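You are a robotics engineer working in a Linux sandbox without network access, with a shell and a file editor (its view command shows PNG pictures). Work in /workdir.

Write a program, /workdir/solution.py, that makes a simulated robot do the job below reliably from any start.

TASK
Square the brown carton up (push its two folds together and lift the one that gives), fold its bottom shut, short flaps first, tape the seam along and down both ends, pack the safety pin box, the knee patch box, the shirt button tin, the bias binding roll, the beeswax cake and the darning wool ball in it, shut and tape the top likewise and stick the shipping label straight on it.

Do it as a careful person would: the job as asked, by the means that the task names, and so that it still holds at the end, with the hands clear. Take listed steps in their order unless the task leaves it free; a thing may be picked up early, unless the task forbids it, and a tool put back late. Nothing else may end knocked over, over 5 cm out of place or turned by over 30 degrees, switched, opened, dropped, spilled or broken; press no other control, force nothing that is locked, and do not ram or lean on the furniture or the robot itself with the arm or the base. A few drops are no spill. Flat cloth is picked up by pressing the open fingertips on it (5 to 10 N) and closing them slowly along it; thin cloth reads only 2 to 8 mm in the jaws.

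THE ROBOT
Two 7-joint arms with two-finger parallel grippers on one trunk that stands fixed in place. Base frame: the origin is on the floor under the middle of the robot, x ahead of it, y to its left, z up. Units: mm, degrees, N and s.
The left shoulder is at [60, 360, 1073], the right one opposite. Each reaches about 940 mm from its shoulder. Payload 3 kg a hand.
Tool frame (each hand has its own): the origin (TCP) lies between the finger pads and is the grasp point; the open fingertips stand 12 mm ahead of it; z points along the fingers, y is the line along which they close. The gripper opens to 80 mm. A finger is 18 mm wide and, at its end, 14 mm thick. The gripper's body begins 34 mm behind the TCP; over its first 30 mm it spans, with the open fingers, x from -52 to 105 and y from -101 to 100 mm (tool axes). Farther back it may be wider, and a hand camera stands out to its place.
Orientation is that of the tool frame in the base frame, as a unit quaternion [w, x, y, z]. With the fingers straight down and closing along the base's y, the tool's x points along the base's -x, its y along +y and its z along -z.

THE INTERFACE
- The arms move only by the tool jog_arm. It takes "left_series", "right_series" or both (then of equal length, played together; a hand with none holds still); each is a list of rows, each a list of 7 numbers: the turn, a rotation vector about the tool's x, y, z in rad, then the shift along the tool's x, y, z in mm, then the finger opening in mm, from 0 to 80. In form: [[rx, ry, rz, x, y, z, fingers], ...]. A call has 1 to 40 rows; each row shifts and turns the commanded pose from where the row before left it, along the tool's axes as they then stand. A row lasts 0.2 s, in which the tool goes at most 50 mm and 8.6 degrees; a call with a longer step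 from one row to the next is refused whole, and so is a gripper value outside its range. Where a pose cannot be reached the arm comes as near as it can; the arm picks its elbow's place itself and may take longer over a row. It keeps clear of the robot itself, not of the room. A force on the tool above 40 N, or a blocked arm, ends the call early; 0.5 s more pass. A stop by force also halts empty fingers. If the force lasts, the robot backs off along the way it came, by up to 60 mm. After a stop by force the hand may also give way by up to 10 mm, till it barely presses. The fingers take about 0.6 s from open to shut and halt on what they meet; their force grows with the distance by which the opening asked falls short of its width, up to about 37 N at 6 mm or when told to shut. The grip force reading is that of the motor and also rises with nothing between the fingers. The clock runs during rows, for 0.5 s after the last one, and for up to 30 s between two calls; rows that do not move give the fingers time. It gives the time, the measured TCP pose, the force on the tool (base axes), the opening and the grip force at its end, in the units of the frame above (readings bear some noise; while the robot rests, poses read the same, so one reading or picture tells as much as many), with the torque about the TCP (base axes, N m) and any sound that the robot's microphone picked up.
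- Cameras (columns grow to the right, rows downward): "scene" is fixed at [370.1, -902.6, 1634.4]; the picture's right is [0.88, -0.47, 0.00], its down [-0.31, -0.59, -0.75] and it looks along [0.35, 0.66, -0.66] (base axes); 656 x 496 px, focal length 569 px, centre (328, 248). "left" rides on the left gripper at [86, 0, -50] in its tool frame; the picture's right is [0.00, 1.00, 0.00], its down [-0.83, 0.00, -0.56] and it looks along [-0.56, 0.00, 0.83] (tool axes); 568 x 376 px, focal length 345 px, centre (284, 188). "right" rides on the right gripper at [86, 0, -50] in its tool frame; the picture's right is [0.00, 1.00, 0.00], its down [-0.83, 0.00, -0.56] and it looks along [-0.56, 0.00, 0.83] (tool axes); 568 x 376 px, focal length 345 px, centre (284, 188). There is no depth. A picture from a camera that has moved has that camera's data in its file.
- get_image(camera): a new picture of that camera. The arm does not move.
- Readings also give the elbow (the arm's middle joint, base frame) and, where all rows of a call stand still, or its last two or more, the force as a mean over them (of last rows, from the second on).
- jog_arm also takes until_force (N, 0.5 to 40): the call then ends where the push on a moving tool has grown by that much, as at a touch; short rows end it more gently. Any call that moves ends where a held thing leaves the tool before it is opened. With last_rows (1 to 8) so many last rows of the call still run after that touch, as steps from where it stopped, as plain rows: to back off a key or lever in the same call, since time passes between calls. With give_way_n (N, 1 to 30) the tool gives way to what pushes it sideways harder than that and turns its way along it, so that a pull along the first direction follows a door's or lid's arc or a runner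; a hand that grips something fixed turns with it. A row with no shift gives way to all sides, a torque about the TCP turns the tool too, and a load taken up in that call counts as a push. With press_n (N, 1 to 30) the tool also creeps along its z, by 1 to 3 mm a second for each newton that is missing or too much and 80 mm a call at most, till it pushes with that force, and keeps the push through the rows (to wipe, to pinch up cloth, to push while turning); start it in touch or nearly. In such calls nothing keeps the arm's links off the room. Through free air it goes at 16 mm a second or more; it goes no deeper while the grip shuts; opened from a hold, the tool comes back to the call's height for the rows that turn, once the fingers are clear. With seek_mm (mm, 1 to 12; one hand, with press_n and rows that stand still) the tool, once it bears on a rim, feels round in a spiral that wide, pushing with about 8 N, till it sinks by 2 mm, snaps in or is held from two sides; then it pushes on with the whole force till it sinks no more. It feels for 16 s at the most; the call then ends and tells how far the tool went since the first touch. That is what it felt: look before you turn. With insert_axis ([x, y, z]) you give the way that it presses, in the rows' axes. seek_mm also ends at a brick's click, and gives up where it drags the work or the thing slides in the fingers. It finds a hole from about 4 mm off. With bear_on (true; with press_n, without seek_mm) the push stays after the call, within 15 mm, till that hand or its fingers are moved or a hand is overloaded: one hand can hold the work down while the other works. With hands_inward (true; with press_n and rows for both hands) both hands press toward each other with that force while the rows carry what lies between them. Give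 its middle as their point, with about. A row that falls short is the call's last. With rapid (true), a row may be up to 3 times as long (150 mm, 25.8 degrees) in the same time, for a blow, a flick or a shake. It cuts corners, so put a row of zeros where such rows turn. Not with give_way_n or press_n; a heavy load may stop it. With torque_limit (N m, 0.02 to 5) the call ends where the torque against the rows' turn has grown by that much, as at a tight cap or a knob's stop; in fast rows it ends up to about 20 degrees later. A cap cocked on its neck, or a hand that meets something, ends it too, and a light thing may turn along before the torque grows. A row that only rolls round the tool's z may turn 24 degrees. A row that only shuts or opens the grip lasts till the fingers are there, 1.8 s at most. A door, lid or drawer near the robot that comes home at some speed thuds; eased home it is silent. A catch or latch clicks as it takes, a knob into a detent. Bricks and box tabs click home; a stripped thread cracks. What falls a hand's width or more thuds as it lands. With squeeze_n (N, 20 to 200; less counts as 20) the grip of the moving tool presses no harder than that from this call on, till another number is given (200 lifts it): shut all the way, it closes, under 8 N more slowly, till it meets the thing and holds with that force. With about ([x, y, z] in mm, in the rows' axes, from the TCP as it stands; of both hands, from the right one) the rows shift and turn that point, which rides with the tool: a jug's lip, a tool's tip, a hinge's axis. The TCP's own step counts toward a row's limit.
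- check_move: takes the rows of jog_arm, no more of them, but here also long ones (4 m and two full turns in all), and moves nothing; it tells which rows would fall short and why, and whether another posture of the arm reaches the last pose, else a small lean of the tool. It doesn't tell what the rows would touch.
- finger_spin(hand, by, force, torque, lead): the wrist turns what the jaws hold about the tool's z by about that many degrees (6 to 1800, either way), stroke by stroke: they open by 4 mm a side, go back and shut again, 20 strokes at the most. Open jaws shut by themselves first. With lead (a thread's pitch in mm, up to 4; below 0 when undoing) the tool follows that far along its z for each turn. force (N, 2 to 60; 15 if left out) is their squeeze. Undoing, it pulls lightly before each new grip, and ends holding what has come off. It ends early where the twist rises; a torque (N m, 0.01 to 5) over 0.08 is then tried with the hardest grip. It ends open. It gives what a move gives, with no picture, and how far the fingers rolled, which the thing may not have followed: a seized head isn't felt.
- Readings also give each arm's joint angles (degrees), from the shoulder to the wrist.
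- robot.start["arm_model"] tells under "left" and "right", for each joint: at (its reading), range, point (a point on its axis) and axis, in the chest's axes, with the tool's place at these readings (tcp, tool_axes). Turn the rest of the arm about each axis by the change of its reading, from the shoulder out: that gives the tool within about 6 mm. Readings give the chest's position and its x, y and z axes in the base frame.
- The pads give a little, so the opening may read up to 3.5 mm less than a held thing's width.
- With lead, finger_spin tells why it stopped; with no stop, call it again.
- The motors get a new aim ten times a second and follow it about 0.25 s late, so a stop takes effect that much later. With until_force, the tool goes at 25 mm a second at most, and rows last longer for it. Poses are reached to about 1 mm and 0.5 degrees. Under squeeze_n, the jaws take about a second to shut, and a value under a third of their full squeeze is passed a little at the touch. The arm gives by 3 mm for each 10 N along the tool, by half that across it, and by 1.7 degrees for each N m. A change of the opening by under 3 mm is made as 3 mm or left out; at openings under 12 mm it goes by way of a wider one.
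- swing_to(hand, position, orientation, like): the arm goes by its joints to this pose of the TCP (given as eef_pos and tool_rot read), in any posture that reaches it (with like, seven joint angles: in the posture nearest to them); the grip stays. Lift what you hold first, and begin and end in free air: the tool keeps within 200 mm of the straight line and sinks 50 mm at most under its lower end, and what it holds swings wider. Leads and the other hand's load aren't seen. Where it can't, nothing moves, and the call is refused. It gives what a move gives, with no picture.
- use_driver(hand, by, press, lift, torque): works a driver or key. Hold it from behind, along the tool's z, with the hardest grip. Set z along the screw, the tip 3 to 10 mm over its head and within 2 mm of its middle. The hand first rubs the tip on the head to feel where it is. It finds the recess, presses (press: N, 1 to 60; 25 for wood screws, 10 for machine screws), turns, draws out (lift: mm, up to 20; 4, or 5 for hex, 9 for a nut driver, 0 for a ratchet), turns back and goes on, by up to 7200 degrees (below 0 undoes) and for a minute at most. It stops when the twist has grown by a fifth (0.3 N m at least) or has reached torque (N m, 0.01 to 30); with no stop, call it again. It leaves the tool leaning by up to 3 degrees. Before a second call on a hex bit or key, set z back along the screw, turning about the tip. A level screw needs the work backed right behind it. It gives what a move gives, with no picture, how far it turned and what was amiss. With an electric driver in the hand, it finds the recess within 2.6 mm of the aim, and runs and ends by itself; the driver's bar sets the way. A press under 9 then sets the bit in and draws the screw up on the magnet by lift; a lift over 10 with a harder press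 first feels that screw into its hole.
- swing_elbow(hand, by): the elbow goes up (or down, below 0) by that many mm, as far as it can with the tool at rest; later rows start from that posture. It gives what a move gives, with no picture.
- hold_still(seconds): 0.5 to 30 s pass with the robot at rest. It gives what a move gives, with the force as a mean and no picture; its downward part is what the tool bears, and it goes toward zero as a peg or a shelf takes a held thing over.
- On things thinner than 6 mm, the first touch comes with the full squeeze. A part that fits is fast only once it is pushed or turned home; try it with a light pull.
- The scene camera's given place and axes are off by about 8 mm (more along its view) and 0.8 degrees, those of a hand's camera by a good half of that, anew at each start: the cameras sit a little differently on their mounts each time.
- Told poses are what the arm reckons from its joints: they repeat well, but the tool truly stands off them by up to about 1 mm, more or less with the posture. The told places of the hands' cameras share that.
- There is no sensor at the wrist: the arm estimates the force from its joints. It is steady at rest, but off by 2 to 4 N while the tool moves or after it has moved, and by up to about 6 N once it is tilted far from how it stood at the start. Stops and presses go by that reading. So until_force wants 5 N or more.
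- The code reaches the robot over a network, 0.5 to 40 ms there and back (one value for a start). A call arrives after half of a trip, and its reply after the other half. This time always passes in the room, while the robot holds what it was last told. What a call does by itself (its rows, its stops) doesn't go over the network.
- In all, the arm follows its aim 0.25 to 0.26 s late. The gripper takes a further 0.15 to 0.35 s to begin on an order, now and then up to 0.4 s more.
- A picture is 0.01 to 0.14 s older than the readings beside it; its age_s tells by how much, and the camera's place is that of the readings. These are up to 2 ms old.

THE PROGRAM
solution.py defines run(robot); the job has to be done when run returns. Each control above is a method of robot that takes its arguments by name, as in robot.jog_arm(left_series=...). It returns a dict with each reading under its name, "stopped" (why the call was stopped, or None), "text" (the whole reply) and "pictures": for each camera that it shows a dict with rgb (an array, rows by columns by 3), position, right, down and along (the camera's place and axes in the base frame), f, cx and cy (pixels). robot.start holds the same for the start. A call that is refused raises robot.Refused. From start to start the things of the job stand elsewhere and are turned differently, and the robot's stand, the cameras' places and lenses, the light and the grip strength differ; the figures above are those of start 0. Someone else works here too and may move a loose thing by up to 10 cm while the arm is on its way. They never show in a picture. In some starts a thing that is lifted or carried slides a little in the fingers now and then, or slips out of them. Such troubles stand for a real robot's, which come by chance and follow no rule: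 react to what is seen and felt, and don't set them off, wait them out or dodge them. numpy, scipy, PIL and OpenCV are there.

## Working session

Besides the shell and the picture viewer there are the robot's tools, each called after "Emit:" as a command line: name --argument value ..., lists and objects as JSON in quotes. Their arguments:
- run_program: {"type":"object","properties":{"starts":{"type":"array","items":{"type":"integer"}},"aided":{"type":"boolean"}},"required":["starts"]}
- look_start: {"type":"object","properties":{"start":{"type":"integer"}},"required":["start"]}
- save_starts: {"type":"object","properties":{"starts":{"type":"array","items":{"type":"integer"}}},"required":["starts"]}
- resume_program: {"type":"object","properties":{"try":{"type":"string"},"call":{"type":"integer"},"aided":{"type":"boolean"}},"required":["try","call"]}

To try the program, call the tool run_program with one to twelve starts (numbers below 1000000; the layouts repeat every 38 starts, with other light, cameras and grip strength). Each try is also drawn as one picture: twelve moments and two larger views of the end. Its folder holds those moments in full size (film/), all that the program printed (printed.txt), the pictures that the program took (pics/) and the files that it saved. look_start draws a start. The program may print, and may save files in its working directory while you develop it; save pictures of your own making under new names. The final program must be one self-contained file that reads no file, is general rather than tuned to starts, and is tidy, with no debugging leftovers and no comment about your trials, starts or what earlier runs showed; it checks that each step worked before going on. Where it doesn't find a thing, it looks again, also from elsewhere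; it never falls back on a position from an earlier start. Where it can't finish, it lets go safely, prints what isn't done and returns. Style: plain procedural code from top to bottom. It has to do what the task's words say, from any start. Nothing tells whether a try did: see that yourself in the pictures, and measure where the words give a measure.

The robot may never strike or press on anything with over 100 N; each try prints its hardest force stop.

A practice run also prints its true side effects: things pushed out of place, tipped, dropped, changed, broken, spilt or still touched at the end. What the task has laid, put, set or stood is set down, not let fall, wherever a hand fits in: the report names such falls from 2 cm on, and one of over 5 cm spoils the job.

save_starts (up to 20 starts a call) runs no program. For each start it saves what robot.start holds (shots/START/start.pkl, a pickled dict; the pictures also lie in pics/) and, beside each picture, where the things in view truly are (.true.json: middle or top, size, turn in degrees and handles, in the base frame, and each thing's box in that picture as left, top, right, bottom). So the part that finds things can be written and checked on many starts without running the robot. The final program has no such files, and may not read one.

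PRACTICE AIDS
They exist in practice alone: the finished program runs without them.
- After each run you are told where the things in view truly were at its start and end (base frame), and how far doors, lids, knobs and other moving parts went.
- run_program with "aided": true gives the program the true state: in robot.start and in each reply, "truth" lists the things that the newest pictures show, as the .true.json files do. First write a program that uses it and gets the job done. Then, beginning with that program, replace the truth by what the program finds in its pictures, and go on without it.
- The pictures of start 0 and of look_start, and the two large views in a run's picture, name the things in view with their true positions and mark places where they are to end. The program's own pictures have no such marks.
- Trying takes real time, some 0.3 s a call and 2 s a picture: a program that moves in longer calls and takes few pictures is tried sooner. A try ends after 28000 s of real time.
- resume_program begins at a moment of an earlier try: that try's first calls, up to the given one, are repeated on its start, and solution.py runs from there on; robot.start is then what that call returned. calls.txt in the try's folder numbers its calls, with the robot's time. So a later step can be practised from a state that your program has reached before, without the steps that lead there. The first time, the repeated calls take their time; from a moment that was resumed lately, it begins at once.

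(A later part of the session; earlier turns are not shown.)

```bash
cd /workdir && cat src/d_job.py
```

```text
# ---------------------------------------------------------------- squaring the carton up

def clearance(points, place, low, high):
    """How far the nearest of the points lies outside a rectangle given in a place's axes."""
    local = (points - place[:2]) @ np.array(sides(place))[:, :2].T
    return np.maximum(low - local, local - high).max(axis=1).min()


def outline(parts, place):
    """Points all round the footprints of a thing's parts."""
    hulls = [cv2.convexHull(part[:, :2].astype(np.float32))[:, 0] for part in placed(parts, place)]
    return np.vstack([np.linspace(hull, np.roll(hull, 1, axis=0), 120 // len(hull)).reshape(-1, 2) for hull in hulls])


def obstacles():
    """The outlines of the tape gun and of the tray."""
    return outline([GUN_ROLL, GUN_ROLLER, GUN_HANDLE], state["tape gun"]), outline(THINGS["tray"][1], state["tray"])


WORK_YAW = 25


def working_place():
    """Where the carton stands between the tray and the tape gun while it is worked on."""
    gun, tray = obstacles()
    best_y = max(gun[:, 1].max() + 255, -10)
    places = [vec(x, y, WORK_YAW) for x in max(state["edge"] + 82, 600) + np.arange(0, 50, 10)
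              for y in best_y - np.arange(0, 200, 5)]
    return max((place for place in places if clearance(tray, place, vec(-80, -115), vec(80, 115)) > 16),
               key=lambda place: place[1] - place[0])


def packing_place(work):
    """Where the carton stands, turned across the left arm, while it is packed."""
    places = [vec(max(state["edge"] + 65, 600), y, 55) for y in work[1] - np.arange(0, 200, 5)]
    return next(place for place in places if clearance(obstacles()[1], place, vec(-105, -115), vec(105, 115)) > 16)


def roomy_way(flat):
    """The places through which to slide the flat carton so that a hand fits in beside each fold; none if it lies well."""
    gun, tray = obstacles()

    def free(place):
        return clearance(np.vstack([gun, tray]), place, vec(-121, -185), vec(121, 185))

    def merit(place):
        room = min(free(place) - 4, clearance(gun, place, vec(-105, -223), vec(105, 0)),
                   clearance(tray, place, vec(-36, 0), vec(36, 218)))
        return min(room, 14) + 2 * min(room, 4) - abs(place[0] - home) / 20 - abs(place[2]) / 6

    home = max(state["edge"] + 125, 660)
    goal = max((vec(x, y, yaw) for x in np.arange(state["edge"] + 100, 760, 20) for y in range(-260, 120, 5)
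                for yaw in range(-30, 31, 5)), key=merit)
    if merit(flat) > merit(goal) - 5:
        return []
    ways = [[flat, vec(*pivot, flat[2]), vec(*pivot, goal[2]), goal]
            for pivot in (goal[:2], flat[:2], *(goal[:2] + (dx, dy) for dx in (0, -40, 40) for dy in range(-80, 81, 20)))]
    return max(ways, key=lambda way: min(8, *(free(place) for leg in zip(way, way[1:]) for place in np.linspace(*leg, 10)[1:])))


def slide_flat(way):
    """Presses the open fingertips on the flat carton and moves it over the bench."""
    def on_card(place, height):
        return put(TIP, spot(place, 0, 0, BENCH + 7 + height), lean(heading(place[2] - (way[0][2] + way[-1][2]) / 2), 0), 80)

    swing("right", on_card(way[0], 170), [on_card(place, 0) for place in way])
    move(right=[on_card(way[0], 30)])
    if not move(right=[on_card(way[0], 6)], mm=5, until_force=8):
        return move(right=[on_card(way[0], 170)])
    move(right=[on_card(way[0], -4)], mm=5)
    move(right=[on_card(place, -4) for place in way[1:]], mm=12, deg=5)
    move(right=[on_card(way[-1], 15), on_card(way[-1], 170)], mm=25)


def make_room(flat):
    for _ in range(3):
        way = roomy_way(flat)
        if way:
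            slide_flat(way)
            flat = find_flat(way[-1])
        if not way or np.abs(flat - way[-1]).max() < 5:
            break
    return flat


def at_fixed_fold(flat, inward, height, degrees=8):
    return put(TIP_EDGE, spot(flat, 0, 185 - inward, BENCH + height), lean(-sides(flat)[1], degrees), 40)


def at_giving_fold(flat, inward, height):
    return put(TIP_EDGE, spot(flat, 0, inward - 185, BENCH + height), lean(sides(flat)[1], -6), 40)


def push_folds(flat):
    """Pushes the folds together, lifts the one that gives until the walls stand square, and eases off."""
    def opened(angle, squeeze=0):
        slide = np.interp(angle, (30, 75), (0, 120))
        return (at_fixed_fold(flat, slide, np.interp(angle, (30, 45), (2.8, 9)), np.interp(angle, (45, 80), (8, 28))),
                at_giving_fold(flat, 148 - 150 * cos(angle) - slide + squeeze, 150 * sin(angle) - 7))

    move([at_fixed_fold(flat, -12, 40)], [at_giving_fold(flat, -12, 40)])
    move([at_fixed_fold(flat, -10, 2.8)], [at_giving_fold(flat, -10, 1)], mm=12)
    move([at_fixed_fold(flat, 2.5, 2.8)], [at_giving_fold(flat, 2.5, 1), at_giving_fold(flat, 2.5, 10.5)], mm=3)
    move([at_fixed_fold(flat, 9, 2.8)], [at_giving_fold(flat, 10, 10.5)], mm=2)
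    move(*zip(opened(10, 8), opened(15, 4), opened(20, 1)), mm=4)
    move(*zip(*[opened(angle) for angle in (*range(25, 90, 5), *range(90, 39, -5))]), mm=10)
    move([opened(40)[0]], [opened(40, -25)[1]], mm=4)
    move([at_fixed_fold(flat, -15, 50), at_fixed_fold(flat, -15, 200)], [at_giving_fold(flat, -30, 130), at_giving_fold(flat, -30, 220)])


def square_up(flat):
    """Opens the flat carton into a sleeve. Returns where it lies and the angle that its walls keep."""
    for _ in range(4):
        flat = make_room(flat)
        swing("right", at_giving_fold(flat, -15, 170))
        swing("left", at_fixed_fold(flat, -15, 170))
        seen, _, share = fit_carton(flat, "flat", [photo(hand) for hand in HANDS])
        if share > 0.7 and np.abs(seen - flat).max() < 8:
            push_folds(seen)
            flat, shear = find_carton(seen, "lying", HANDS)
            if shear > 24:
                return flat, shear
        park("left")
        flat = find_flat(flat)
    raise Trouble("the carton did not open")


def flap_grip(place, tilt):
    """The right hand's orientation for a long flap that points at the robot, dipped by tilt."""
    across, along = sides(place)
    return axes(across * cos(tilt) - Z * sin(tilt), -along)


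def pinch(hand, what):
    fingers(hand, 0, squeeze_n=200)
    need(1.5 < gap(hand) < 7, f"the fingers did not get {what}")


def stand_on_end(flat, shear, box):
    """Takes the lying sleeve by its upper bottom flap and stands it at the working place, bottom up."""
    across = sides(flat)[0]
    flap = spot(flat, -109, 75 - 75 * cos(shear), BENCH + 5 + 150 * sin(shear))
    end = spot(box, 154 * sin(shear) - 66, -75 * cos(shear), BENCH + 231)
    park("left")
    way = [(flap - across * 45 + Z * 20, flap_grip(flat, 32), 60), (flap + Z * 3, flap_grip(flat, 32)),
           (flap + Z * 60 + across * 10, flap_grip(flat, 45)), (flap + Z * 150 + across * 50, flap_grip(flat, 70)),
           (end + Z * 70, flap_grip(box, 95)), (end + Z * 20, flap_grip(box, 95))]
    swing("right", (flap - across * 50 + Z * 150, flap_grip(flat, 50)), way)
    move(right=way[:1])
    move(right=way[1:2], mm=10)
    pinch("right", "the bottom flap")
    move(right=way[2:], mm=15, deg=4)
    move(right=[(end, flap_grip(box, 95))], mm=5)
    fingers("right", 30)
    move(right=[(end + Z * 100, flap_grip(box, 90))])


def on_near_flap(box, z, height=0.0):
    """The left hand's pose for pinching the long flap on the robot's side."""
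    return spot(box, -77, 15, z + 64 + height), lean(-sides(box)[1], 0)


def take_near_flap(box, hinge):
    swing("left", on_near_flap(box, hinge, 100))
    move(left=[(*on_near_flap(box, hinge, 40), 44 if hinge == BOTTOM_HINGE else 64)])
    move(left=[on_near_flap(box, hinge)], mm=12)
    pinch("left", "the long flap")


def push_square(box, shear):
    """Swings the standing sleeve's right wall round to a right angle while the left hand holds the near wall."""
    across, along = sides(box)

    def at_wall(angle, off, height=55, degrees=0):
        wall = across * sin(angle) - along * cos(angle)
        outside = np.cross(wall, Z)
        return put(TIP, spot(box, -75, -110, BOTTOM_HINGE + height) + wall * 75 + outside * off, lean(-outside, degrees), 60)

    swing("right", at_wall(shear, 45, 150))
    move(right=[at_wall(shear, 45), at_wall(shear, 25)])
    move(right=[at_wall(angle, 12) for angle in np.linspace(shear + 4, 90, 10)] + [at_wall(90, 10, 52, 30)], mm=8)


# ---------------------------------------------------------------- folding flaps

def on_flap(hinge, inward, angle, radius, R, opening, finger=TIP, card=3.5):
    """Fingertips against the outside of a flap that leans inward by an angle."""
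    outside = Z * sin(angle) - inward * cos(angle)
    touch = hinge + (inward * sin(angle) + Z * cos(angle)) * radius + outside * (card + 9 * abs(R[:, 0] @ outside))
    return put(finger, touch, R, opening)


def behind_flap(hinge, inward, angle, radius, opening):
    """Leaning fingers outside a flap; one that is bent far out rests its edge on them."""
    if angle >= -35:
        return on_flap(hinge, inward, angle, radius, lean(inward, 35), opening)
    edge = hinge + (inward * sin(angle) + Z * cos(angle)) * 75 + (Z * sin(angle) - inward * cos(angle)) * 3.5
    return put((-9, 0, radius - 63), edge, lean(inward, 35), opening)


def astride_flap(hinge, inward, angle, radius, R):
    """Open fingers on both sides of a flap, the outer one pushing it inward with its pad."""
    finger = TIP - R.T @ inward * 40
    if angle >= 0:
        return on_flap(hinge, inward, angle, radius, R, 80, finger)
    return put(finger - vec(0, 0, 15), hinge + inward * (75 * sin(angle) - 3.5) + Z * 75 * cos(angle), R, 80)


def bear_down(hand, newtons):
    """Lowers a hand until it presses with that force."""
    for _ in range(14):
        missing = newtons - force(hand)[2]
        if missing < 1.5:
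            return
        move(**{hand: [shifted(aim(hand), -Z * min(missing / 3.5, 4))]})
    raise Trouble("the hand found nothing to hold down")


def fold_shut(box, hinge, splay):
    """Folds the short flaps and then the long ones. The left hand begins on the near flap and ends holding the seam down."""
    across, along = sides(box)

    def at(a, b, h):
        return spot(box, b, a, hinge + h)

    def on_right_flap(a, h):
        return put(TIP, at(a, 0, h), lean(along, 47), 60)

    def on_near_end(angle, back=0):
        fold = turn(along, angle)
        return at(0, -75.25, 4) + fold @ (Z * 56 - along * (97 + back) - across * 1.75), fold @ lean(along, 70)

    def on_far_flap(angle, a=0):
        return astride_flap(at(a, 75.25, 4), -across, angle, 60, lean(-along, 24))

    def on_seam(h, opening):
        return put(TIP, at(70, -7, h), lean(-along, 20), opening)

    move(right=[behind_flap(at(-110, 0, 0), along, angle, 55, 60) for angle in range(-splay, 6, 5)]
         + [on_right_flap(-95, 48), on_right_flap(-91, 30), on_right_flap(-88, 9)], mm=6)
    fingers("left", 30)
    way = [astride_flap(at(110, 42, 0), -along, angle, 60 + max(0, angle) / 10, lean(-across, 5))
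           for angle in (-splay - 10, *range(-splay, 91, 5))]
    move(left=[at_height(aim("left"), hinge + 115), at_height(way[0], hinge + 115), way[0]])
    move(left=way[1:], mm=6)

    move(right=[on_right_flap(-100, 20), on_right_flap(-150, 40)], mm=10)
    move(right=[(*on_near_end(-8, 45), 50), on_near_end(-8)], mm=15)
    pinch("right", "the near long flap")
    move(right=[on_near_end(angle) for angle in range(-5, 61, 5)], mm=8, deg=5)
    move(left=[(at(50, 30, 105), turn(across, -15) @ aim("left")[1])], mm=15)
    move(left=[at_height(on_far_flap(-20), hinge + 108), on_far_flap(-20)])
    move(left=[on_far_flap(angle) for angle in (*range(-10, 51, 10), 60)] + [on_far_flap(60, 70), on_seam(41, 52)], mm=7)
    fingers("right", 14)
    move(right=[on_near_end(60, 50), (at(-300, -50, 170), lean(along, 20), 80)], mm=20)
    move(left=[on_seam(18, 40), on_seam(4, 36)], mm=4)
    bear_down("left", 14)


def splay_flaps(box, outward, reach, hinge, degrees):
    """Bends a pair of opposite flaps far outward, so that they stay out of the way."""
    def inside(hand, angle):
        out = outward * SIDE[hand]
        R = lean(-out, np.interp(angle, (60, 120), (20, 0)))
        return on_flap(spot(box, 0, 0, hinge) + out * reach, out, angle, 58, R, 40, card=0)

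    for hand in ("right", "left"):
        swing(hand, at_height(inside(hand, -10), 1130), [inside(hand, -10), inside(hand, degrees)], -15)
    move(*[[at_height(inside(hand, -10), 1075), inside(hand, -10)] for hand in HANDS], mm=18)
    angles = [*range(0, degrees, 10), *range(degrees, degrees // 2 - 11, -10)]
    move(*[[inside(hand, angle) for angle in angles] for hand in HANDS], mm=8, deg=4)
    move(*[[at_height(aim(hand), 1130)] for hand in HANDS])


def raise_long_flaps(box):
    """Bends the splayed long flaps back until they stand nearly upright."""
    def outside(hand, angle, off=0):
        out = sides(box)[0] * SIDE[hand]
        return shifted(behind_flap(spot(box, 0, 0, TOP_HINGE + 4) + out * 75.25, -out, angle, 60, 40), out * off)

    for hand in ("right", "left"):
        swing(hand, at_height(outside(hand, -80, 25), 1100))
    move(*[[outside(hand, -80, 25)] for hand in HANDS], mm=20)
    move(*[[outside(hand, angle) for angle in (*range(-80, 20, 10), *range(20, -31, -10))] for hand in HANDS], mm=9)
    move(*[[at_height(aim(hand), 1130)] for hand in HANDS])


# ---------------------------------------------------------------- turning the carton

def drag_round(box, goal, lift):
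    """Turns the upright carton on the bench by its near long flap, which the left hand then still holds."""
    park("right")
    take_near_flap(box, TOP_HINGE)
    move(left=[on_near_flap(place, TOP_HINGE, lift) for place in np.linspace(box, goal, 9)] + [on_near_flap(goal, TOP_HINGE)],
         mm=10, deg=4)


def tip_over(box, goal):
    """Clamps the taped carton between both hands and lays it on its side, the open end toward the robot."""
    def on_end(hand, place, roll, off, b, z):
        out = sides(place)[1] * SIDE[hand]
        return put(TIP, spot(place, b, 0, z) + out * (113.5 + off), turn(sides(place)[1], roll) @ axes(-out, -Z), 30)

    def both(*stages, **options):
        move(*[[on_end(hand, *stage) for stage in stages] for hand in HANDS], **options)

    for hand in ("right", "left"):
        swing(hand, on_end(hand, box, 125, 40, -48, 1150), [on_end(hand, box, 125, 0, -48, 1016), on_end(hand, goal, 215, 0, 69, 1007)], -10)
    both((box, 125, 40, -48, 1100), (box, 125, 20, -48, 1016))
    both((box, 125, -7, -48, 1016), mm=3)
    both((box, 125, -7, -48, 1066), mm=10)
    both(*[(box + (goal - box) * k, 125 + 90 * k, -7, 117 * k - 48, 1066) for k in np.linspace(0, 1, 10)[1:]], deg=5)
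    both((goal, 215, -7, 69, 1007), mm=8)
    both((goal, 215, 20, 69, 1007), mm=5)
    both((goal, 215, 40, 69, 1150))
    return vec(*spot(goal, 54, 0, 0)[:2], goal[2])


def set_upright(side, box):
    """Takes the carton that lies on its side by the upper long flap and stands it at the working place."""
    across = sides(side)[0]
    flap, end = spot(side, -100, 0, BENCH + 155.5), spot(box, 77, 0, BENCH + 149)
    park("left")
    way = [(flap - across * 60, flap_grip(side, 0), 50), (flap, flap_grip(side, 0)),
           (flap + Z * 40 + across * 20, flap_grip(side, 10)), (flap + Z * 70 + across * 70, flap_grip(side, 45)),
           (end + Z * 32, flap_grip(box, 93))]
    swing("right", (flap - across * 70 + Z * 110, flap_grip(side, 35)), way)
    move(right=way[:1])
    move(right=way[1:2], mm=12)
    pinch("right", "the top flap")
    move(right=way[2:], mm=15, deg=4)
    move(right=[(end, flap_grip(box, 90))], mm=5)
    fingers("right", 30)
    move(right=[(end + Z * 45, flap_grip(box, 90)), (end + Z * 100 - across * 60, flap_grip(box, 90))])


# ---------------------------------------------------------------- taping

GUN_CARRIED = (vec(600, -430, 1250), axes(heading(-45), Z))


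def on_handle(gun, height=0.0):
    return spot(gun, -45, -18, BENCH + 43.5 + height), lean(heading(gun[2]), 0)


def take_gun():
    for _ in range(6):
        swing("right", on_handle(state["tape gun"], 190))
        if has_moved("tape gun", "right"):
            continue
        gun = state["tape gun"]
        move(right=[(*on_handle(gun, 70), 40), on_handle(gun, 35)])
        if move(right=[on_handle(gun)], mm=5, until_force=8):
            photo("right")
            fingers("right", 0, squeeze_n=200)
            if 18 < gap("right") < 26:
                state["holding"] = "gun"
                move(right=[on_handle(gun, 30), on_handle(gun, 220)], mm=25)
                return photo("right")
            fingers("right", 50)
        move(right=[on_handle(gun, 190)])
    raise Trouble("the fingers did not get the tape gun")


def put_gun_back():
    move(right=[GUN_CARRIED, on_handle(state["tape gun"], 220)], deg=6)
    move(right=[on_handle(state["tape gun"], 20)], mm=25)
    move(right=[on_handle(state["tape gun"])], mm=5)
    fingers("right", 50)
    state["holding"] = None
    move(right=[on_handle(state["tape gun"], 250)])


def tape_seam(box, top):
    """Runs the tape up the right wall, along the seam and down the left wall. The left hand begins on the seam."""
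    across, along = sides(box)

    def roller(a, h, pitch):
        return put(ROLLER, spot(box, 0, a, top + h), axes(across, along * cos(pitch) + Z * sin(pitch)))

    def anchor(h):
        return put(TIP_EDGE, spot(box, 0, 15, top + h), lean(across, 0), 20)

    take_gun()
    move(right=[GUN_CARRIED, roller(-200, 40, 80)], deg=6)
    move(right=[roller(-165, 0, 85), roller(-150, -48, 85)], mm=25)
    move(right=[roller(-128, -48, 85)], mm=6)
    move(right=[roller(-120, -48, 85)], mm=3)
    move(right=[roller(-120, 0, 85)] + [roller(-110.5 - 10 * cos(t), 3 + 10 * sin(t), 85) for t in (30, 60, 90)]
         + [roller(-80, 12.5, 80)], mm=5)
    need(heard("rip"), "the tape did not take on the right wall")

    crossing = [(vec(560, 500, top + 230), lean(X, 25)), (spot(box, -30, 250, top + 230), lean(X, 25)),
                (spot(box, -20, 40, top + 190), lean(X, 25)), anchor(70)]
    move(left=[shifted(aim("left"), Z * 40)], mm=10)
    move(left=[(crossing[0][0], aim("left")[1])])
    swing("left", crossing[0], crossing[1:] + [anchor(0)], -30)
    move(right=[roller(-60, 12, 70), roller(0, 11, 55), roller(100, 10, 35)], mm=10)
    need(heard("rip"), "the tape did not run along the seam")

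    move(right=[roller(108, 10, 0)], deg=4)
    move(left=crossing[1:] + [anchor(20)])
    move(left=[anchor(1)], mm=5)
    bear_down("left", 14)
    move(right=[roller(112.5 + 13 * sin(t), 12 * cos(t) - 1, 0) for t in (0, 30, 60, 90)] + [roller(120, -4, 2)], mm=3)
    move(right=[roller(120, -52, 20)], mm=4)
    need(heard("rip"), "the tape did not take on the left wall")
    move(right=[roller(129, -52, 20)], mm=3)
    move(left=[anchor(20)], mm=8)
    move(left=crossing[::-1])
    move(right=[roller(129, -52, 47), roller(160, -30, 47), roller(165, 70, 47)], mm=15, deg=4)
    need(heard("snap"), "the tape was not cut")
    move(right=[roller(0, 70, 55), roller(-170, 70, 70)])
    put_gun_back()


# ---------------------------------------------------------------- packing

def item_grip(name):
    """The direction, in the item's axes, and the lean with which the left hand takes an item, and its width that way."""
    place, grips = state[name], []
    others = np.vstack([outline(THINGS[other][1], state[other]) for other in state["unpacked"] if other != name] + [[0, 0]])
    for offset, width in ITEMS[name]["grips"]:
        span = vec(14, width / 2 + 26)
        crowding = max(0, 3 - clearance(others, place + (0, 0, offset), -span, span))
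        for degrees in (23, 26, 29, 32, 35):
            wrist = spot(place, 0, 0, TRAY_FLOOR + 20) - lean(heading(place[2] + offset), degrees)[:, 2] * 207
            excess = max(0, np.linalg.norm(wrist - SHOULDER["left"]) - 780)
            twist = wrap(place[2] + offset - yaw_of(wrist - SHOULDER["left"]))
            awkward = abs(twist) / 9 + 2 * max(0, 30 - abs(twist + 32))
            grips.append((excess + degrees + width / 2 + awkward + 6 * crowding, offset, degrees, width))
    for _, *grip in sorted(grips):
        if all(postures("left", on_item(name, grip, height), 0) for height in (0, 190)):
            return grip
    raise Trouble(f"the {name} is out of reach")


def held_at(name):
    return min(ITEMS[name]["height"] - 1, 23)


def on_item(name, grip, height):
    offset, degrees, width = grip
    toward = heading(state[name][2] + offset)
    point = spot(state[name], 0, 0, TRAY_FLOOR + held_at(name) + height) - toward * max(0, height - 50) * 0.5
    return point, lean(toward, degrees, 1), min(width + 20, 80)


def take_item(name):
    """Goes down over an item, looks whether it is still there, and grips it. Returns the grip."""
    for _ in range(6):
        grip = item_grip(name)
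        swing("left", on_item(name, grip, 190), [on_item(name, grip, 0)])
        if has_moved(name, "left"):
            continue
        move(left=[on_item(name, grip, 50), on_item(name, grip, 30)])
        move(left=[on_item(name, grip, 0)], mm=5, until_force=8)
        if aim("left")[0][2] < on_item(name, grip, 6)[0][2] and still_there(name, "left"):
            fingers("left", 0, squeeze_n=20)
            if 0.55 < gap("left") / grip[2] < 1.2:
                return grip
            fingers("left", on_item(name, grip, 0)[2])
        move(left=[shifted(aim("left"), Z * 50), at_height(shifted(aim("left"), -X * 60), 1090)])
    raise Trouble(f"the fingers did not get the {name}")


def pack(box):
    """Sets the items down in the carton in two stacks, one on each side of its middle line."""
    across, along = sides(box)
    level = {1: BENCH + 3.5, -1: BENCH + 3.5}
    park("right")
    for name, item in ITEMS.items():
        _, degrees, width = grip = take_item(name)
        side = item["stack"]

        def in_carton(z):
            return spot(box, 35 * side, 0, z) + along * max(0, z - 1065), lean(across * side, degrees, 1)

        move(left=[on_item(name, grip, 50)[:2], on_item(name, grip, 200)[:2]], mm=25)
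        swing("left", in_carton(1120), [in_carton(1065), in_carton(900)])
        move(left=[in_carton(1065), in_carton(level[side] + held_at(name) + 16)], mm=25)
        move(left=[in_carton(level[side] + held_at(name) - 1)], mm=5, until_force=6)
        fingers("left", min(width + 10, 80))
        move(left=[in_carton(1065), in_carton(1120)], mm=20)
        level[side] += item["height"]
        state["unpacked"].remove(name)


# ---------------------------------------------------------------- labelling

def label_grip(toward, tilt):
    """The pads dip by tilt along the label, and the fingers come in at a slant from its right."""
    return axes(toward * cos(tilt) - Z * sin(tilt), np.cross(Z, toward)) @ turn(Y, 35)


def take_label():
    """Pinches the label's overhanging end and peels it off the feeder."""
    swing("right", viewpoint(spot(state["label"], 0, 0, LABEL_LEVEL), 260, lean(heading(state["label"][2]), 20, 1)))
    has_moved("label", "right")
    label = state["label"]

    def at_end(inward, height, tilt=38):
        return spot(label, inward - 57, 0, LABEL_LEVEL + height), label_grip(heading(label[2]), tilt)

    swing("right", at_end(-30, 130, 50), [at_end(-25, 14), at_end(-10, 50, 30)])
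    move(right=[(*at_end(-25, 14), 36)], mm=20)
    move(right=[at_end(6, 7)], mm=6)
    photo("right")
    fingers("right", 0, squeeze_n=200)
    need(0.2 < gap("right") < 3, "the fingers did not get the label")
    move(right=[at_end(6, 20)], mm=4)
    move(right=[at_end(-10, 50, 30)], mm=6)
    move(right=[at_end(0, 200, 45)], mm=20)
    photo("right")


def stick_label(box):
    """Lays the label along the top, holds its far end with the left hand, lets go and presses it on."""
    along = sides(box)[1]

    def holding(a, h, tilt):
        return spot(box, 0, a, TOP + h), label_grip(along, tilt)

    def pressing(a, h):
        return put(TIP_EDGE, spot(box, 0, a, TOP + h), lean(-along, 25), 30)

    swing("right", holding(-60, 160, 35), [holding(-15, 85, 35), holding(-42, 34, 58)])
    move(right=[holding(-20, 120, 35)], mm=20)
    move(right=[holding(-15, 85, 35), holding(-30, 58, 45), holding(-42, 34, 58)], mm=6)
    swing("left", pressing(110, 170))
    move(left=[pressing(48, 60), pressing(48, 14)])
    move(left=[pressing(48, -1.5)], mm=3)
    fingers("right", 16)
    move(right=[holding(-75, 34, 58)], mm=4)
    move(right=[holding(-130, 60, 58), shifted(holding(-250, 170, 58), -sides(box)[0] * 80)], mm=20)
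    move(left=[pressing(a, h) for a in (48, 20, -8, -32, -50) for h in (16, -1.5, 16)], mm=5)
    move(left=[pressing(0, 60), pressing(100, 200)])


# ---------------------------------------------------------------- the job

def find_things():
    state["box"] = survey()
    state["work"] = working_place()


def open_sleeve():
    flat, shear = square_up(state["box"])
    stand_on_end(flat, shear, state["work"])


def fold_bottom():
    box, shear = look_at_carton(state["work"], "sleeve", HANDS)
    park("right")
    take_near_flap(box, BOTTOM_HINGE)
    push_square(box, shear)
    fold_shut(box, BOTTOM_HINGE, 5)
    state["box"], _ = look_at_carton(box, "bottom up", ["right"])


def tape_bottom():
    tape_seam(state["box"], BOTTOM)


def turn_over():
    box, _ = look_at_carton(state["box"], "bottom up", HANDS)
    side, _ = look_at_carton(tip_over(box, state["work"]), "on its side", HANDS)
    state["box"] = vec(max(state["edge"] + 55, 600), *state["work"][1:])
    set_upright(side, state["box"])


def open_top():
    box, _ = look_at_carton(state["box"], "open", HANDS)
    splay_flaps(box, sides(box)[1], 110, TOP_HINGE, 100)
    state["flaps"][1::2] = -45
    box, _ = look_at_carton(box, "open", HANDS)
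    turned = packing_place(state["work"])
    drag_round(box, turned, 8)
    fingers("left", 30)
    move(left=[at_height(aim("left"), 1130)])
    box, _ = look_at_carton(turned, "open", HANDS)
    splay_flaps(box, sides(box)[0], 75.25, TOP_HINGE + 4, 150)
    state["flaps"][::2] = -70
    state["box"], _ = look_at_carton(box, "open", HANDS)


def pack_items():
    state["unpacked"] = list(ITEMS)
    pack(state["box"])


def fold_top():
    box, _ = look_at_carton(state["box"], "open", HANDS)
    raise_long_flaps(box)
    state["flaps"][::2] = -10
    box, _ = look_at_carton(box, "open", HANDS)
    drag_round(box, state["work"], 1)
    box, _ = look_at_carton(state["work"], "open", ["right"])
    start = shifted(behind_flap(spot(box, 0, -110, TOP_HINGE), sides(box)[1], -60, 55, 60), -sides(box)[1] * 20)
    swing("right", at_height(start, 1130))
    move(right=[start])
    fold_shut(box, TOP_HINGE, 55)
    state["box"], _ = look_at_carton(box, "shut", ["right"])


def tape_top():
    tape_seam(state["box"], TOP)


def label_top():
    box, _ = look_at_carton(state["box"], "shut", HANDS)
    park("left")
    take_label()
    stick_label(box)
    look_at_carton(box, "shut", HANDS)
    for hand in HANDS:
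        park(hand)


STEPS = [("finding the things", find_things), ("squaring the carton up", open_sleeve), ("folding the bottom", fold_bottom),
         ("taping the bottom", tape_bottom), ("turning the carton over", turn_over), ("opening the top", open_top),
         ("packing", pack_items), ("folding the top", fold_top), ("taping the top", tape_top), ("labelling", label_top)]
```

```bash
cd /workdir && cat src/dev_log.py src/dev_run.py; cat dev/dry.py; cat dev/ed.py
```

```text
# ======== dev only
import pickle, os
def log(*a):
    with open("log.txt", "a") as f: print(*a, file=f)
DEV = {"n": 0, "views": [], "truth": {}, "marks": {}}
def _truth(r):
    t = r.get("truth") or []
    if isinstance(t, dict): t = t.get("things", t)
    return {x["name"]: x for x in t}
def _carton(T):
    c = T.get("brown carton"); s = f" C{[round(v) for v in c['centre']]}/{c['yaw']:.0f}/{c['tilt']} " if c else " "
    for n, t in sorted(T.items()):
        if "now" in t and "carton" in n and 3 < abs(t["now"]) and abs(t["now"] - 90) > 3: s += "".join(w[0] for w in n.split()[2:]).upper().replace("F", "F") + ("k" if "back" in n else "") + f"={t['now']:.0f} "
    s = "" if s == DEV.get("said") else DEV.update(said=s) or s
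    return s + "".join(DEV.pop("moved", []))
class Spy:
    def __init__(self, robot): self.r = robot; self.start = robot.start; self.Refused = robot.Refused; DEV["truth"].update(_truth(robot.start))
    def __getattr__(self, name):
        def call(**kw):
            import sys
            f = sys._getframe(1); who = []
            while f:
                if f.f_code.co_name not in ("move", "swing", "fingers", "photo", "<lambda>", "<listcomp>"): who.append(f"{f.f_code.co_name}:{f.f_lineno}")
                f = f.f_back
            try: r = getattr(self.r, name)(**kw)
            except self.Refused as err:
                log(f"[{DEV['n']}] {who[0]} {name} REFUSED {str(err)[:300]}"); raise
            DEV["n"] += 1; T = _truth(r)
            for n_, t_ in T.items():
                o_ = DEV["truth"].get(n_)
                if o_ and not any(w in n_ for w in ("carton", "repair", "pattern", "spool", "button ") if n_ != "shirt button tin") and "centre" in t_ and np.linalg.norm(np.subtract(o_["centre"], t_["centre"])) > 2.5 and not (t_["centre"][2] > 975 and o_["centre"][2] > 935):
                    DEV.setdefault("moved", []).append(f" <{n_.split()[-2]} {[round(v) for v in t_['centre']]}/{t_.get('yaw', 0):.0f}/{t_.get('tilt')}>")
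            DEV["truth"].update(T); DEV["last"] = T
            if name == "get_image":
                pic = dict(r["pictures"][kw["camera"]]); pic["png"] = cv2.imencode(".png", np.asarray(pic.pop("rgb"))[..., ::-1])[1].tobytes()
                rd = {k: v for k, v in r.items() if k not in ("pictures", "truth")}
                os.makedirs("views", exist_ok=True)
                pickle.dump(dict(pic=pic, hand=kw["camera"], truth=T, known=dict(DEV["truth"]), reading=rd, who=who[:4], n=DEV["n"]), open(f"views/{DEV['n']:03d}.pkl", "wb"))
                log(f"[{DEV['n']}] {who[0]} photo {kw['camera']}" + _carton(T)); return r
            if name == "check_move": return r
            s = f"[{DEV['n']}] {who[0]} {name[:3]} t={r['time_s']:.0f}"
            for h in HANDS:
                p = r[h + "_eef_pos"]; F = r[h + "_ft_force"]
                if h + "_series" in kw or kw.get("hand") == h or np.linalg.norm(F) > 5.5:
                    s += f" |{h[0]} {p[0]:.0f},{p[1]:.0f},{p[2]:.1f} F={F[0]:.1f},{F[1]:.1f},{F[2]:.1f} g={r[h + '_finger_gap']}"
            for h in HANDS:
                q = np.array(r[h + "_joint angles"]); lo, hi = state["model"][h]["range"].T; sl = np.minimum(q - lo, hi - q)
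                if sl.min() < 9 and h + "_series" in kw: s += f" TIGHT {h[0]} j{sl.argmin() + 1}={q[sl.argmin()]:.0f}"
            if name == "swing_to": s += " q=" + ",".join(f"{v:.0f}" for v in r[kw["hand"] + "_joint angles"])
            for l in r["text"].split("\n"):
                k = l.split(":")[0]
                if not (k.startswith(("left_", "right_", "chest", "time_s", "stops so far")) or "joints allow" in k): s += " <" + l[:200].split("; the commanded pose")[0] + ">"
            log(s + (_carton(T) if T else "")); return r
        return call
def run(robot):
    import base64, time
    robot = Spy(robot); first = 0
    if RESUME:
        first, saved, DEV["n"], DEV["truth"] = pickle.loads(base64.b64decode(RESUME))
        state.update(saved, robot=robot, reading=robot.start); state["aim"] = saved["aim"]
    else: begin(robot)
    try:
        for i, (what, step) in enumerate(STEPS):
            if i < first or i > LAST: continue
            pickle.dump((i, {k: v for k, v in state.items() if k not in ("robot", "reading")}, DEV["n"], DEV["truth"]), open(f"step{i}.pkl", "wb"))
            log(f"==== {i} {what} call {DEV['n']} cpu {time.process_time():.0f}", np.round(state.get("box", 0), 1)); step()
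        print("ALL DONE")
    except (Trouble, robot.Refused) as t:
        import traceback; log("TROUBLE", t, [f"{f.name}:{f.lineno}" for f in traceback.extract_tb(t.__traceback__)][1:-1]); print("TROUBLE in", what, t)
        for c in ("scene", "left", "right"): robot.get_image(camera=c)
    pickle.dump(DEV["truth"], open("truth.pkl", "wb"))
_fit_carton = fit_carton
def fit_carton(place, form, views, calibrate=False):
    import sys
    out = _fit_carton(place, form, views, calibrate)
    if "dx" not in sys._getframe(1).f_locals: log("   fit", form, np.round(place, 1), "->", np.round(out[0], 1), f"shear {out[1]:.1f} share {out[2]:.2f}", np.round(state["flaps"]) if form == "open" else "")
    return out
_find_in = find_in
def find_in(name, views, near, within):
    out = _find_in(name, views, near, within); t = DEV["truth"].get({"tray": "order tray", "tape gun": "teal tape gun", "label": "shipping label"}.get(name, name))
    log("   find", name, None if out is None else np.round(out, 1), state["share"], "true", t and (t["centre"], t["yaw"])); return out
import sys, glob, pickle, time; sys.path.insert(0, '/workdir/dev')
import kin, caps as CP, layouts as LY
exec("".join(open('/workdir/src/' + f).read() for f in ('a_core.py', 'b_vision.py', 'c_find.py', 'd_job.py')))
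import os; exec(os.environ.get('SET', ''))
np.set_printoptions(precision=0, suppress=True, linewidth=200)
def grid(xs, ys, zs): return block(np.linspace(*xs), np.linspace(*ys), np.linspace(*zs))
HANDPTS = np.vstack([grid((-18, 18, 2), (-101, 101, 9), (-107, -34, 3)), grid((-52, -27, 2), (-20, 20, 2), (-80, -44, 2)), block([72], (-13, 13), (-49, -81)), block([105], (-13, 13), (-62, -81))])
GUNPTS = np.vstack([GUN_ROLL[::2], GUN_ROLLER[::2], GUN_HANDLE]); GUNPTS = np.column_stack([-45 - GUNPTS[:, 0], GUNPTS[:, 1] + 18, 43.5 - GUNPTS[:, 2]])
def layout(s):
    T = LY.things(s)
    for f in glob.glob(f'/workdir/runs/0[67]*_start{s}/truth.pkl'): T.update(pickle.load(open(f, 'rb')))
    if 'order tray' not in T:
        P = np.array([T[i]['centre'][:2] for i in ITEMS]); u = np.linalg.svd(P - P.mean(0))[2][0]
        T['order tray'] = dict(centre=[*P.mean(0), 887], yaw=yaw_of(u), size=[300, 200, 14])
    lb = T.get('shipping label') or dict(centre=[655, -575, 955], yaw=-90); T['shipping label'] = lb
    if 'teal tape gun' not in T: T['teal tape gun'] = dict(centre=[lb['centre'][0] + 65, lb['centre'][1] + 150, 909], yaw=0)
    if 'brown carton' not in T: g = T['teal tape gun']['centre']; T['brown carton'] = dict(centre=[g[0] - 40, g[1] + 355, 885], yaw=-90)
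    if 'label feeder' not in T: T['label feeder'] = dict(centre=[*spot((*lb['centre'][:2], lb['yaw'] + 90), 26, 0, 0)[:2], 917.5], yaw=lb['yaw'], size=[120, 118, 75])
    return T
class Fake:
    Refused = RuntimeError
    def __init__(self, s, T):
        self.start = pickle.load(open('/workdir/shots/0/start.pkl', 'rb')); self.s = s; self.T = T; self.log = {}
        self.q = {h: np.array(self.start[h + '_joint angles']) for h in HANDS}; self.cmd = {h: kin.fk(h, self.q[h])[:2] for h in HANDS}; self.g = {h: 80 for h in HANDS}
        self.obs = {n: (vec(*t['centre'][:2], t['yaw']), np.array(t['size'][:2]) / 2, t['centre'][2] + t['size'][2] / 2) for n, t in T.items() if 'size' in t and 'carton' not in n and 'gun' not in n and n != 'shipping label'}
        g = T['teal tape gun']; g = vec(*g['centre'][:2], g['yaw'])
        for n, (x, y, hx, hy, top) in {'gun roll': (36.6, 9, 54, 54, 938), 'gun handle': (-94, -18, 60, 11, 927), 'gun nose': (115, -25, 38, 38, 935)}.items(): self.obs[n] = (vec(*spot(g, x, y, 0)[:2], g[2]), vec(hx, hy), top)
    def who(self):
        f = sys._getframe(1); w = []
        while f:
            if f.f_code.co_filename == '<string>' and f.f_code.co_name not in ('move', 'swing', 'fingers', 'park', 'both', 'need', 'set_elbow', '<listcomp>'): w.append(f"{f.f_code.co_name}:{f.f_lineno - OFF}")
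            f = f.f_back
        w = w or ['top']
        return w[0] + '@' + w[-1].split(':')[0][:8]
    def note(self, kind, v, extra=''):
        k = (self.w, kind)
        if k not in self.log or v < self.log[k][0]: self.log[k] = (v, extra)
    def judge(self, moving, carton=False):
        gun = state.get('holding') == 'gun'
        C = {h: CP.caps(h, self.q[h], gun and h == 'right') for h in HANDS}
        d, a, b = CP.clear(C['left'], C['right'], True); self.note('arms', d + 5, a + '/' + b)
        for h in moving:
            r = kin.M[h]['range']; sl = np.minimum(self.q[h] - r[:, 0], r[:, 1] - self.q[h]); self.note('slack ' + h[0], sl.min() * 2, f'j{sl.argmin() + 1} {self.q[h]}')
            p, R = self.cmd[h]; P, rad, nm = CP.pts({k: v for k, v in C[h].items() if k not in ('body', 'cam', 'fing', 'handle', 'roll')})
            H = np.vstack([HANDPTS] + ([GUNPTS] if gun and h == 'right' and R[2, 2] > -.95 else [])); P = np.vstack([P, p + H @ R.T]); rad = np.r_[rad, np.zeros(len(H))]; nm = np.r_[nm, ['hand'] * len(HANDPTS), ['gun'] * (len(H) - len(HANDPTS))]
            z = np.where(P[:, 0] + rad > state.get('edge', 0), P[:, 2] - rad - BENCH, 999); self.note('obs ' + h[0], z.min(), 'bench/' + nm[z.argmin()])
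            P = np.vstack([P, p + block([0], (-50, 50), [12]) @ R.T]) if carton else P; rad = np.r_[rad, np.zeros(len(P) - len(rad))]; nm = np.r_[nm, ['tip'] * (len(P) - len(nm))]
            for n, (pl, half, top) in {**self.obs, **(state.get('cbox', {}) if carton else {})}.items():
                if 'gun' in n and (gun or 'gun' in self.w) or n == state.get('item') or n in state.get('gone', ()): continue
                L = (P[:, :2] - pl[:2]) @ np.array(sides(pl))[:, :2].T
                hd = np.linalg.norm(L, axis=1) - half[0] if n == 'gun roll' or half[0] == half[1] else np.linalg.norm(np.maximum(np.abs(L) - half, 0), axis=1) + np.minimum((np.abs(L) - half).max(1), 0)
                vz = P[:, 2] - top; dd = np.where((hd > 0) & (vz > 0), np.hypot(hd, vz), np.maximum(hd, vz)) - rad; self.note('obs ' + h[0], dd.min(), n + '/' + nm[dd.argmin()])
    def reply(self):
        r = {'stopped': None, 'text': ''}
        for h in HANDS:
            x, y, z, w = Rotation.from_matrix(self.cmd[h][1]).as_quat()
            r.update({h + '_eef_pos': self.cmd[h][0], h + '_tool_rot': [w, x, y, z], h + '_ft_force': [0, 0, 14], h + '_finger_gap': self.g[h], h + '_joint angles': self.q[h]})
        return r
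    def jog_arm(self, **kw):
        self.w = self.who(); hs = [h for h in HANDS if h + '_series' in kw]; n = len(kw[hs[0] + '_series'])
        for i in range(n):
            for h in hs:
                row = kw[h + '_series'][i]; p, R = self.cmd[h]; self.cmd[h] = p + R @ row[3:6], R @ Rotation.from_rotvec(row[:3]).as_matrix(); self.g[h] = row[6]
                self.q[h], e, a = kin.ik(h, *self.cmd[h], self.q[h], 25, 1.0); self.note('REACH ' + h[0], 20 - 10 * max(e, a), str(self.q[h]))
            if i % 3 == 0 or i == n - 1: self.judge(hs)
        if VERB and any(v in self.w for v in VERB): print('  ', self.w, *[f"{h[0]} {self.cmd[h][0]} q{self.q[h]} e{arm_shape(h, self.q[h], self.cmd[h])[2]:.0f}" for h in hs])
        return self.reply()
    def swing_to(self, hand, position, orientation, like):
        self.w = self.who(); w, x, y, z = orientation; self.cmd[hand] = np.array(position), Rotation.from_quat([x, y, z, w]).as_matrix()
        q0 = self.q[hand]; q1, e, a = kin.ik(hand, *self.cmd[hand], like); goal = self.cmd[hand]; w0 = self.w; self.w = 'SW ' + w0
        for k in np.linspace(0, 1, 9)[1:-1]:
            self.q[hand] = q0 + (q1 - q0) * k; self.cmd[hand] = kin.fk(hand, self.q[hand])[:2]; self.judge([hand], True)
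        self.q[hand] = q1; self.cmd[hand] = goal; self.w = w0; self.note('REACH ' + hand[0], 20 - 10 * max(e, a), str(self.q[hand])); self.judge([hand])
        if VERB and any(v in self.w for v in VERB): print('  ', self.w, 'swing', hand[0], self.cmd[hand][0], self.q[hand], round(arm_shape(hand, self.q[hand], self.cmd[hand])[2]))
        return self.reply()
OFF = sum(len(open('/workdir/src/' + f).readlines()) for f in ('a_core.py', 'b_vision.py', 'c_find.py'))
def need(c, why):
    if not c and 'posture' in why: r = state['robot']; r.w = r.who(); print('NO POSTURE', r.s, r.w); raise Trouble(why)
def heard(s): return True
def photo(h): return None
def still_there(*a): return True
def find_carton(guess, form, hands):
    C = carton_parts(form, {'flat': 2, 'lying': 32, 'sleeve': 32}.get(form, 90), state['flaps'] if form == 'open' else [88 * (form in ('shut', 'bottom up'))] * 4).reshape(-1, 3); lo, hi = C.min(0), C.max(0)
    state['cbox'] = {'CARTON': (vec(*spot(guess, *(lo + hi)[:2] / 2, 0)[:2], guess[2]), (hi - lo)[:2] / 2, BENCH + hi[2])}
    return np.array(guess, float), {'flat': 2, 'lying': 32, 'sleeve': 32}.get(form, 90)
def has_moved(name, hand):
    if name in ITEMS: state['gone'] = state.get('gone', ()) + (name,)
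    return False
def find_flat(near): return near
def fit_carton(place, form, views): return place, 2, 1
_gap = gap
def gap(h): return {'take_gun': 22, 'take_item': 45}.get(sys._getframe(1).f_code.co_name, 3)
def survey():
    T = state['robot'].T
    for n, m in (('tray', 'order tray'), ('tape gun', 'teal tape gun'), ('label', 'shipping label'), *[(i, i) for i in ITEMS]): state[n] = vec(*T[m]['centre'][:2], T[m]['yaw'] + 90 * (n == 'label'))
    c = T['brown carton']; c = vec(*c['centre'][:2], c['yaw']); g = T['teal tape gun']['centre'][0]
    state['edge'] = EDGE.get(state['robot'].s, min(585, round((T['shipping label']['centre'][0] - 99 - 35) / 50) * 50 + 35))
    for h in HANDS: park(h)
    return vec(*spot(c, 75, 0, 0)[:2], c[2] + 90)
EDGE = pickle.load(open('/workdir/dev/edges.pkl', 'rb')) if glob.glob('/workdir/dev/edges.pkl') else {}
def one(s):
    T = layout(s)
    if any(n not in T for n in ('teal tape gun', 'order tray', 'brown carton', 'shipping label', *ITEMS)): print('skip', s); return s, {}
    r = Fake(s, T); begin(r)
    try: [step() for _, step in STEPS]
    except Trouble as t: print('TROUBLE', s, t, r.w)
    w = working_place(); print(s, state['edge'], w, packing_place(w), end=';  '); return s, r.log
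if __name__ == '__main__':
    from multiprocessing import Pool
    starts = eval(sys.argv[1]); limit = float(sys.argv[2]); VERB = sys.argv[3:]; out = {}
    for s, lg in Pool(2).map(one, starts):
        for k, (v, extra) in lg.items(): out.setdefault(k, []).append((v, s, extra))
    for k, L in out.items():
        bad = sorted(x for x in L if x[0] < limit)
        if bad and not ('feeder' in bad[0][2] and bad[0][0] > 2): print(f"{k[0]:26s}{k[1]:9s} {bad[0][0]:5.0f} {bad[0][2]}  {len(bad)}: {[b[1] for b in bad[:5]]}")
A, B, C, D, L = ['/workdir/src/' + f for f in ('a_core.py', 'b_vision.py', 'c_find.py', 'd_job.py', 'dev_log.py')]
def sub(path, old, new):
    s = open(path).read(); assert s.count(old) == 1, (path, old, s.count(old)); open(path, 'w').write(s.replace(old, new))
def func(path, name, new):
    """replace a whole top-level function"""
    import re
    s = open(path).read(); m = re.search(rf"^def {name}\(.*?(?=^\S|\Z)", s, re.S | re.M); assert m, name
    tail = m.group(0)[len(m.group(0).rstrip()):]
    open(path, 'w').write(s[:m.start()] + (new.strip() + tail if new.strip() else "") + s[m.end():])
```

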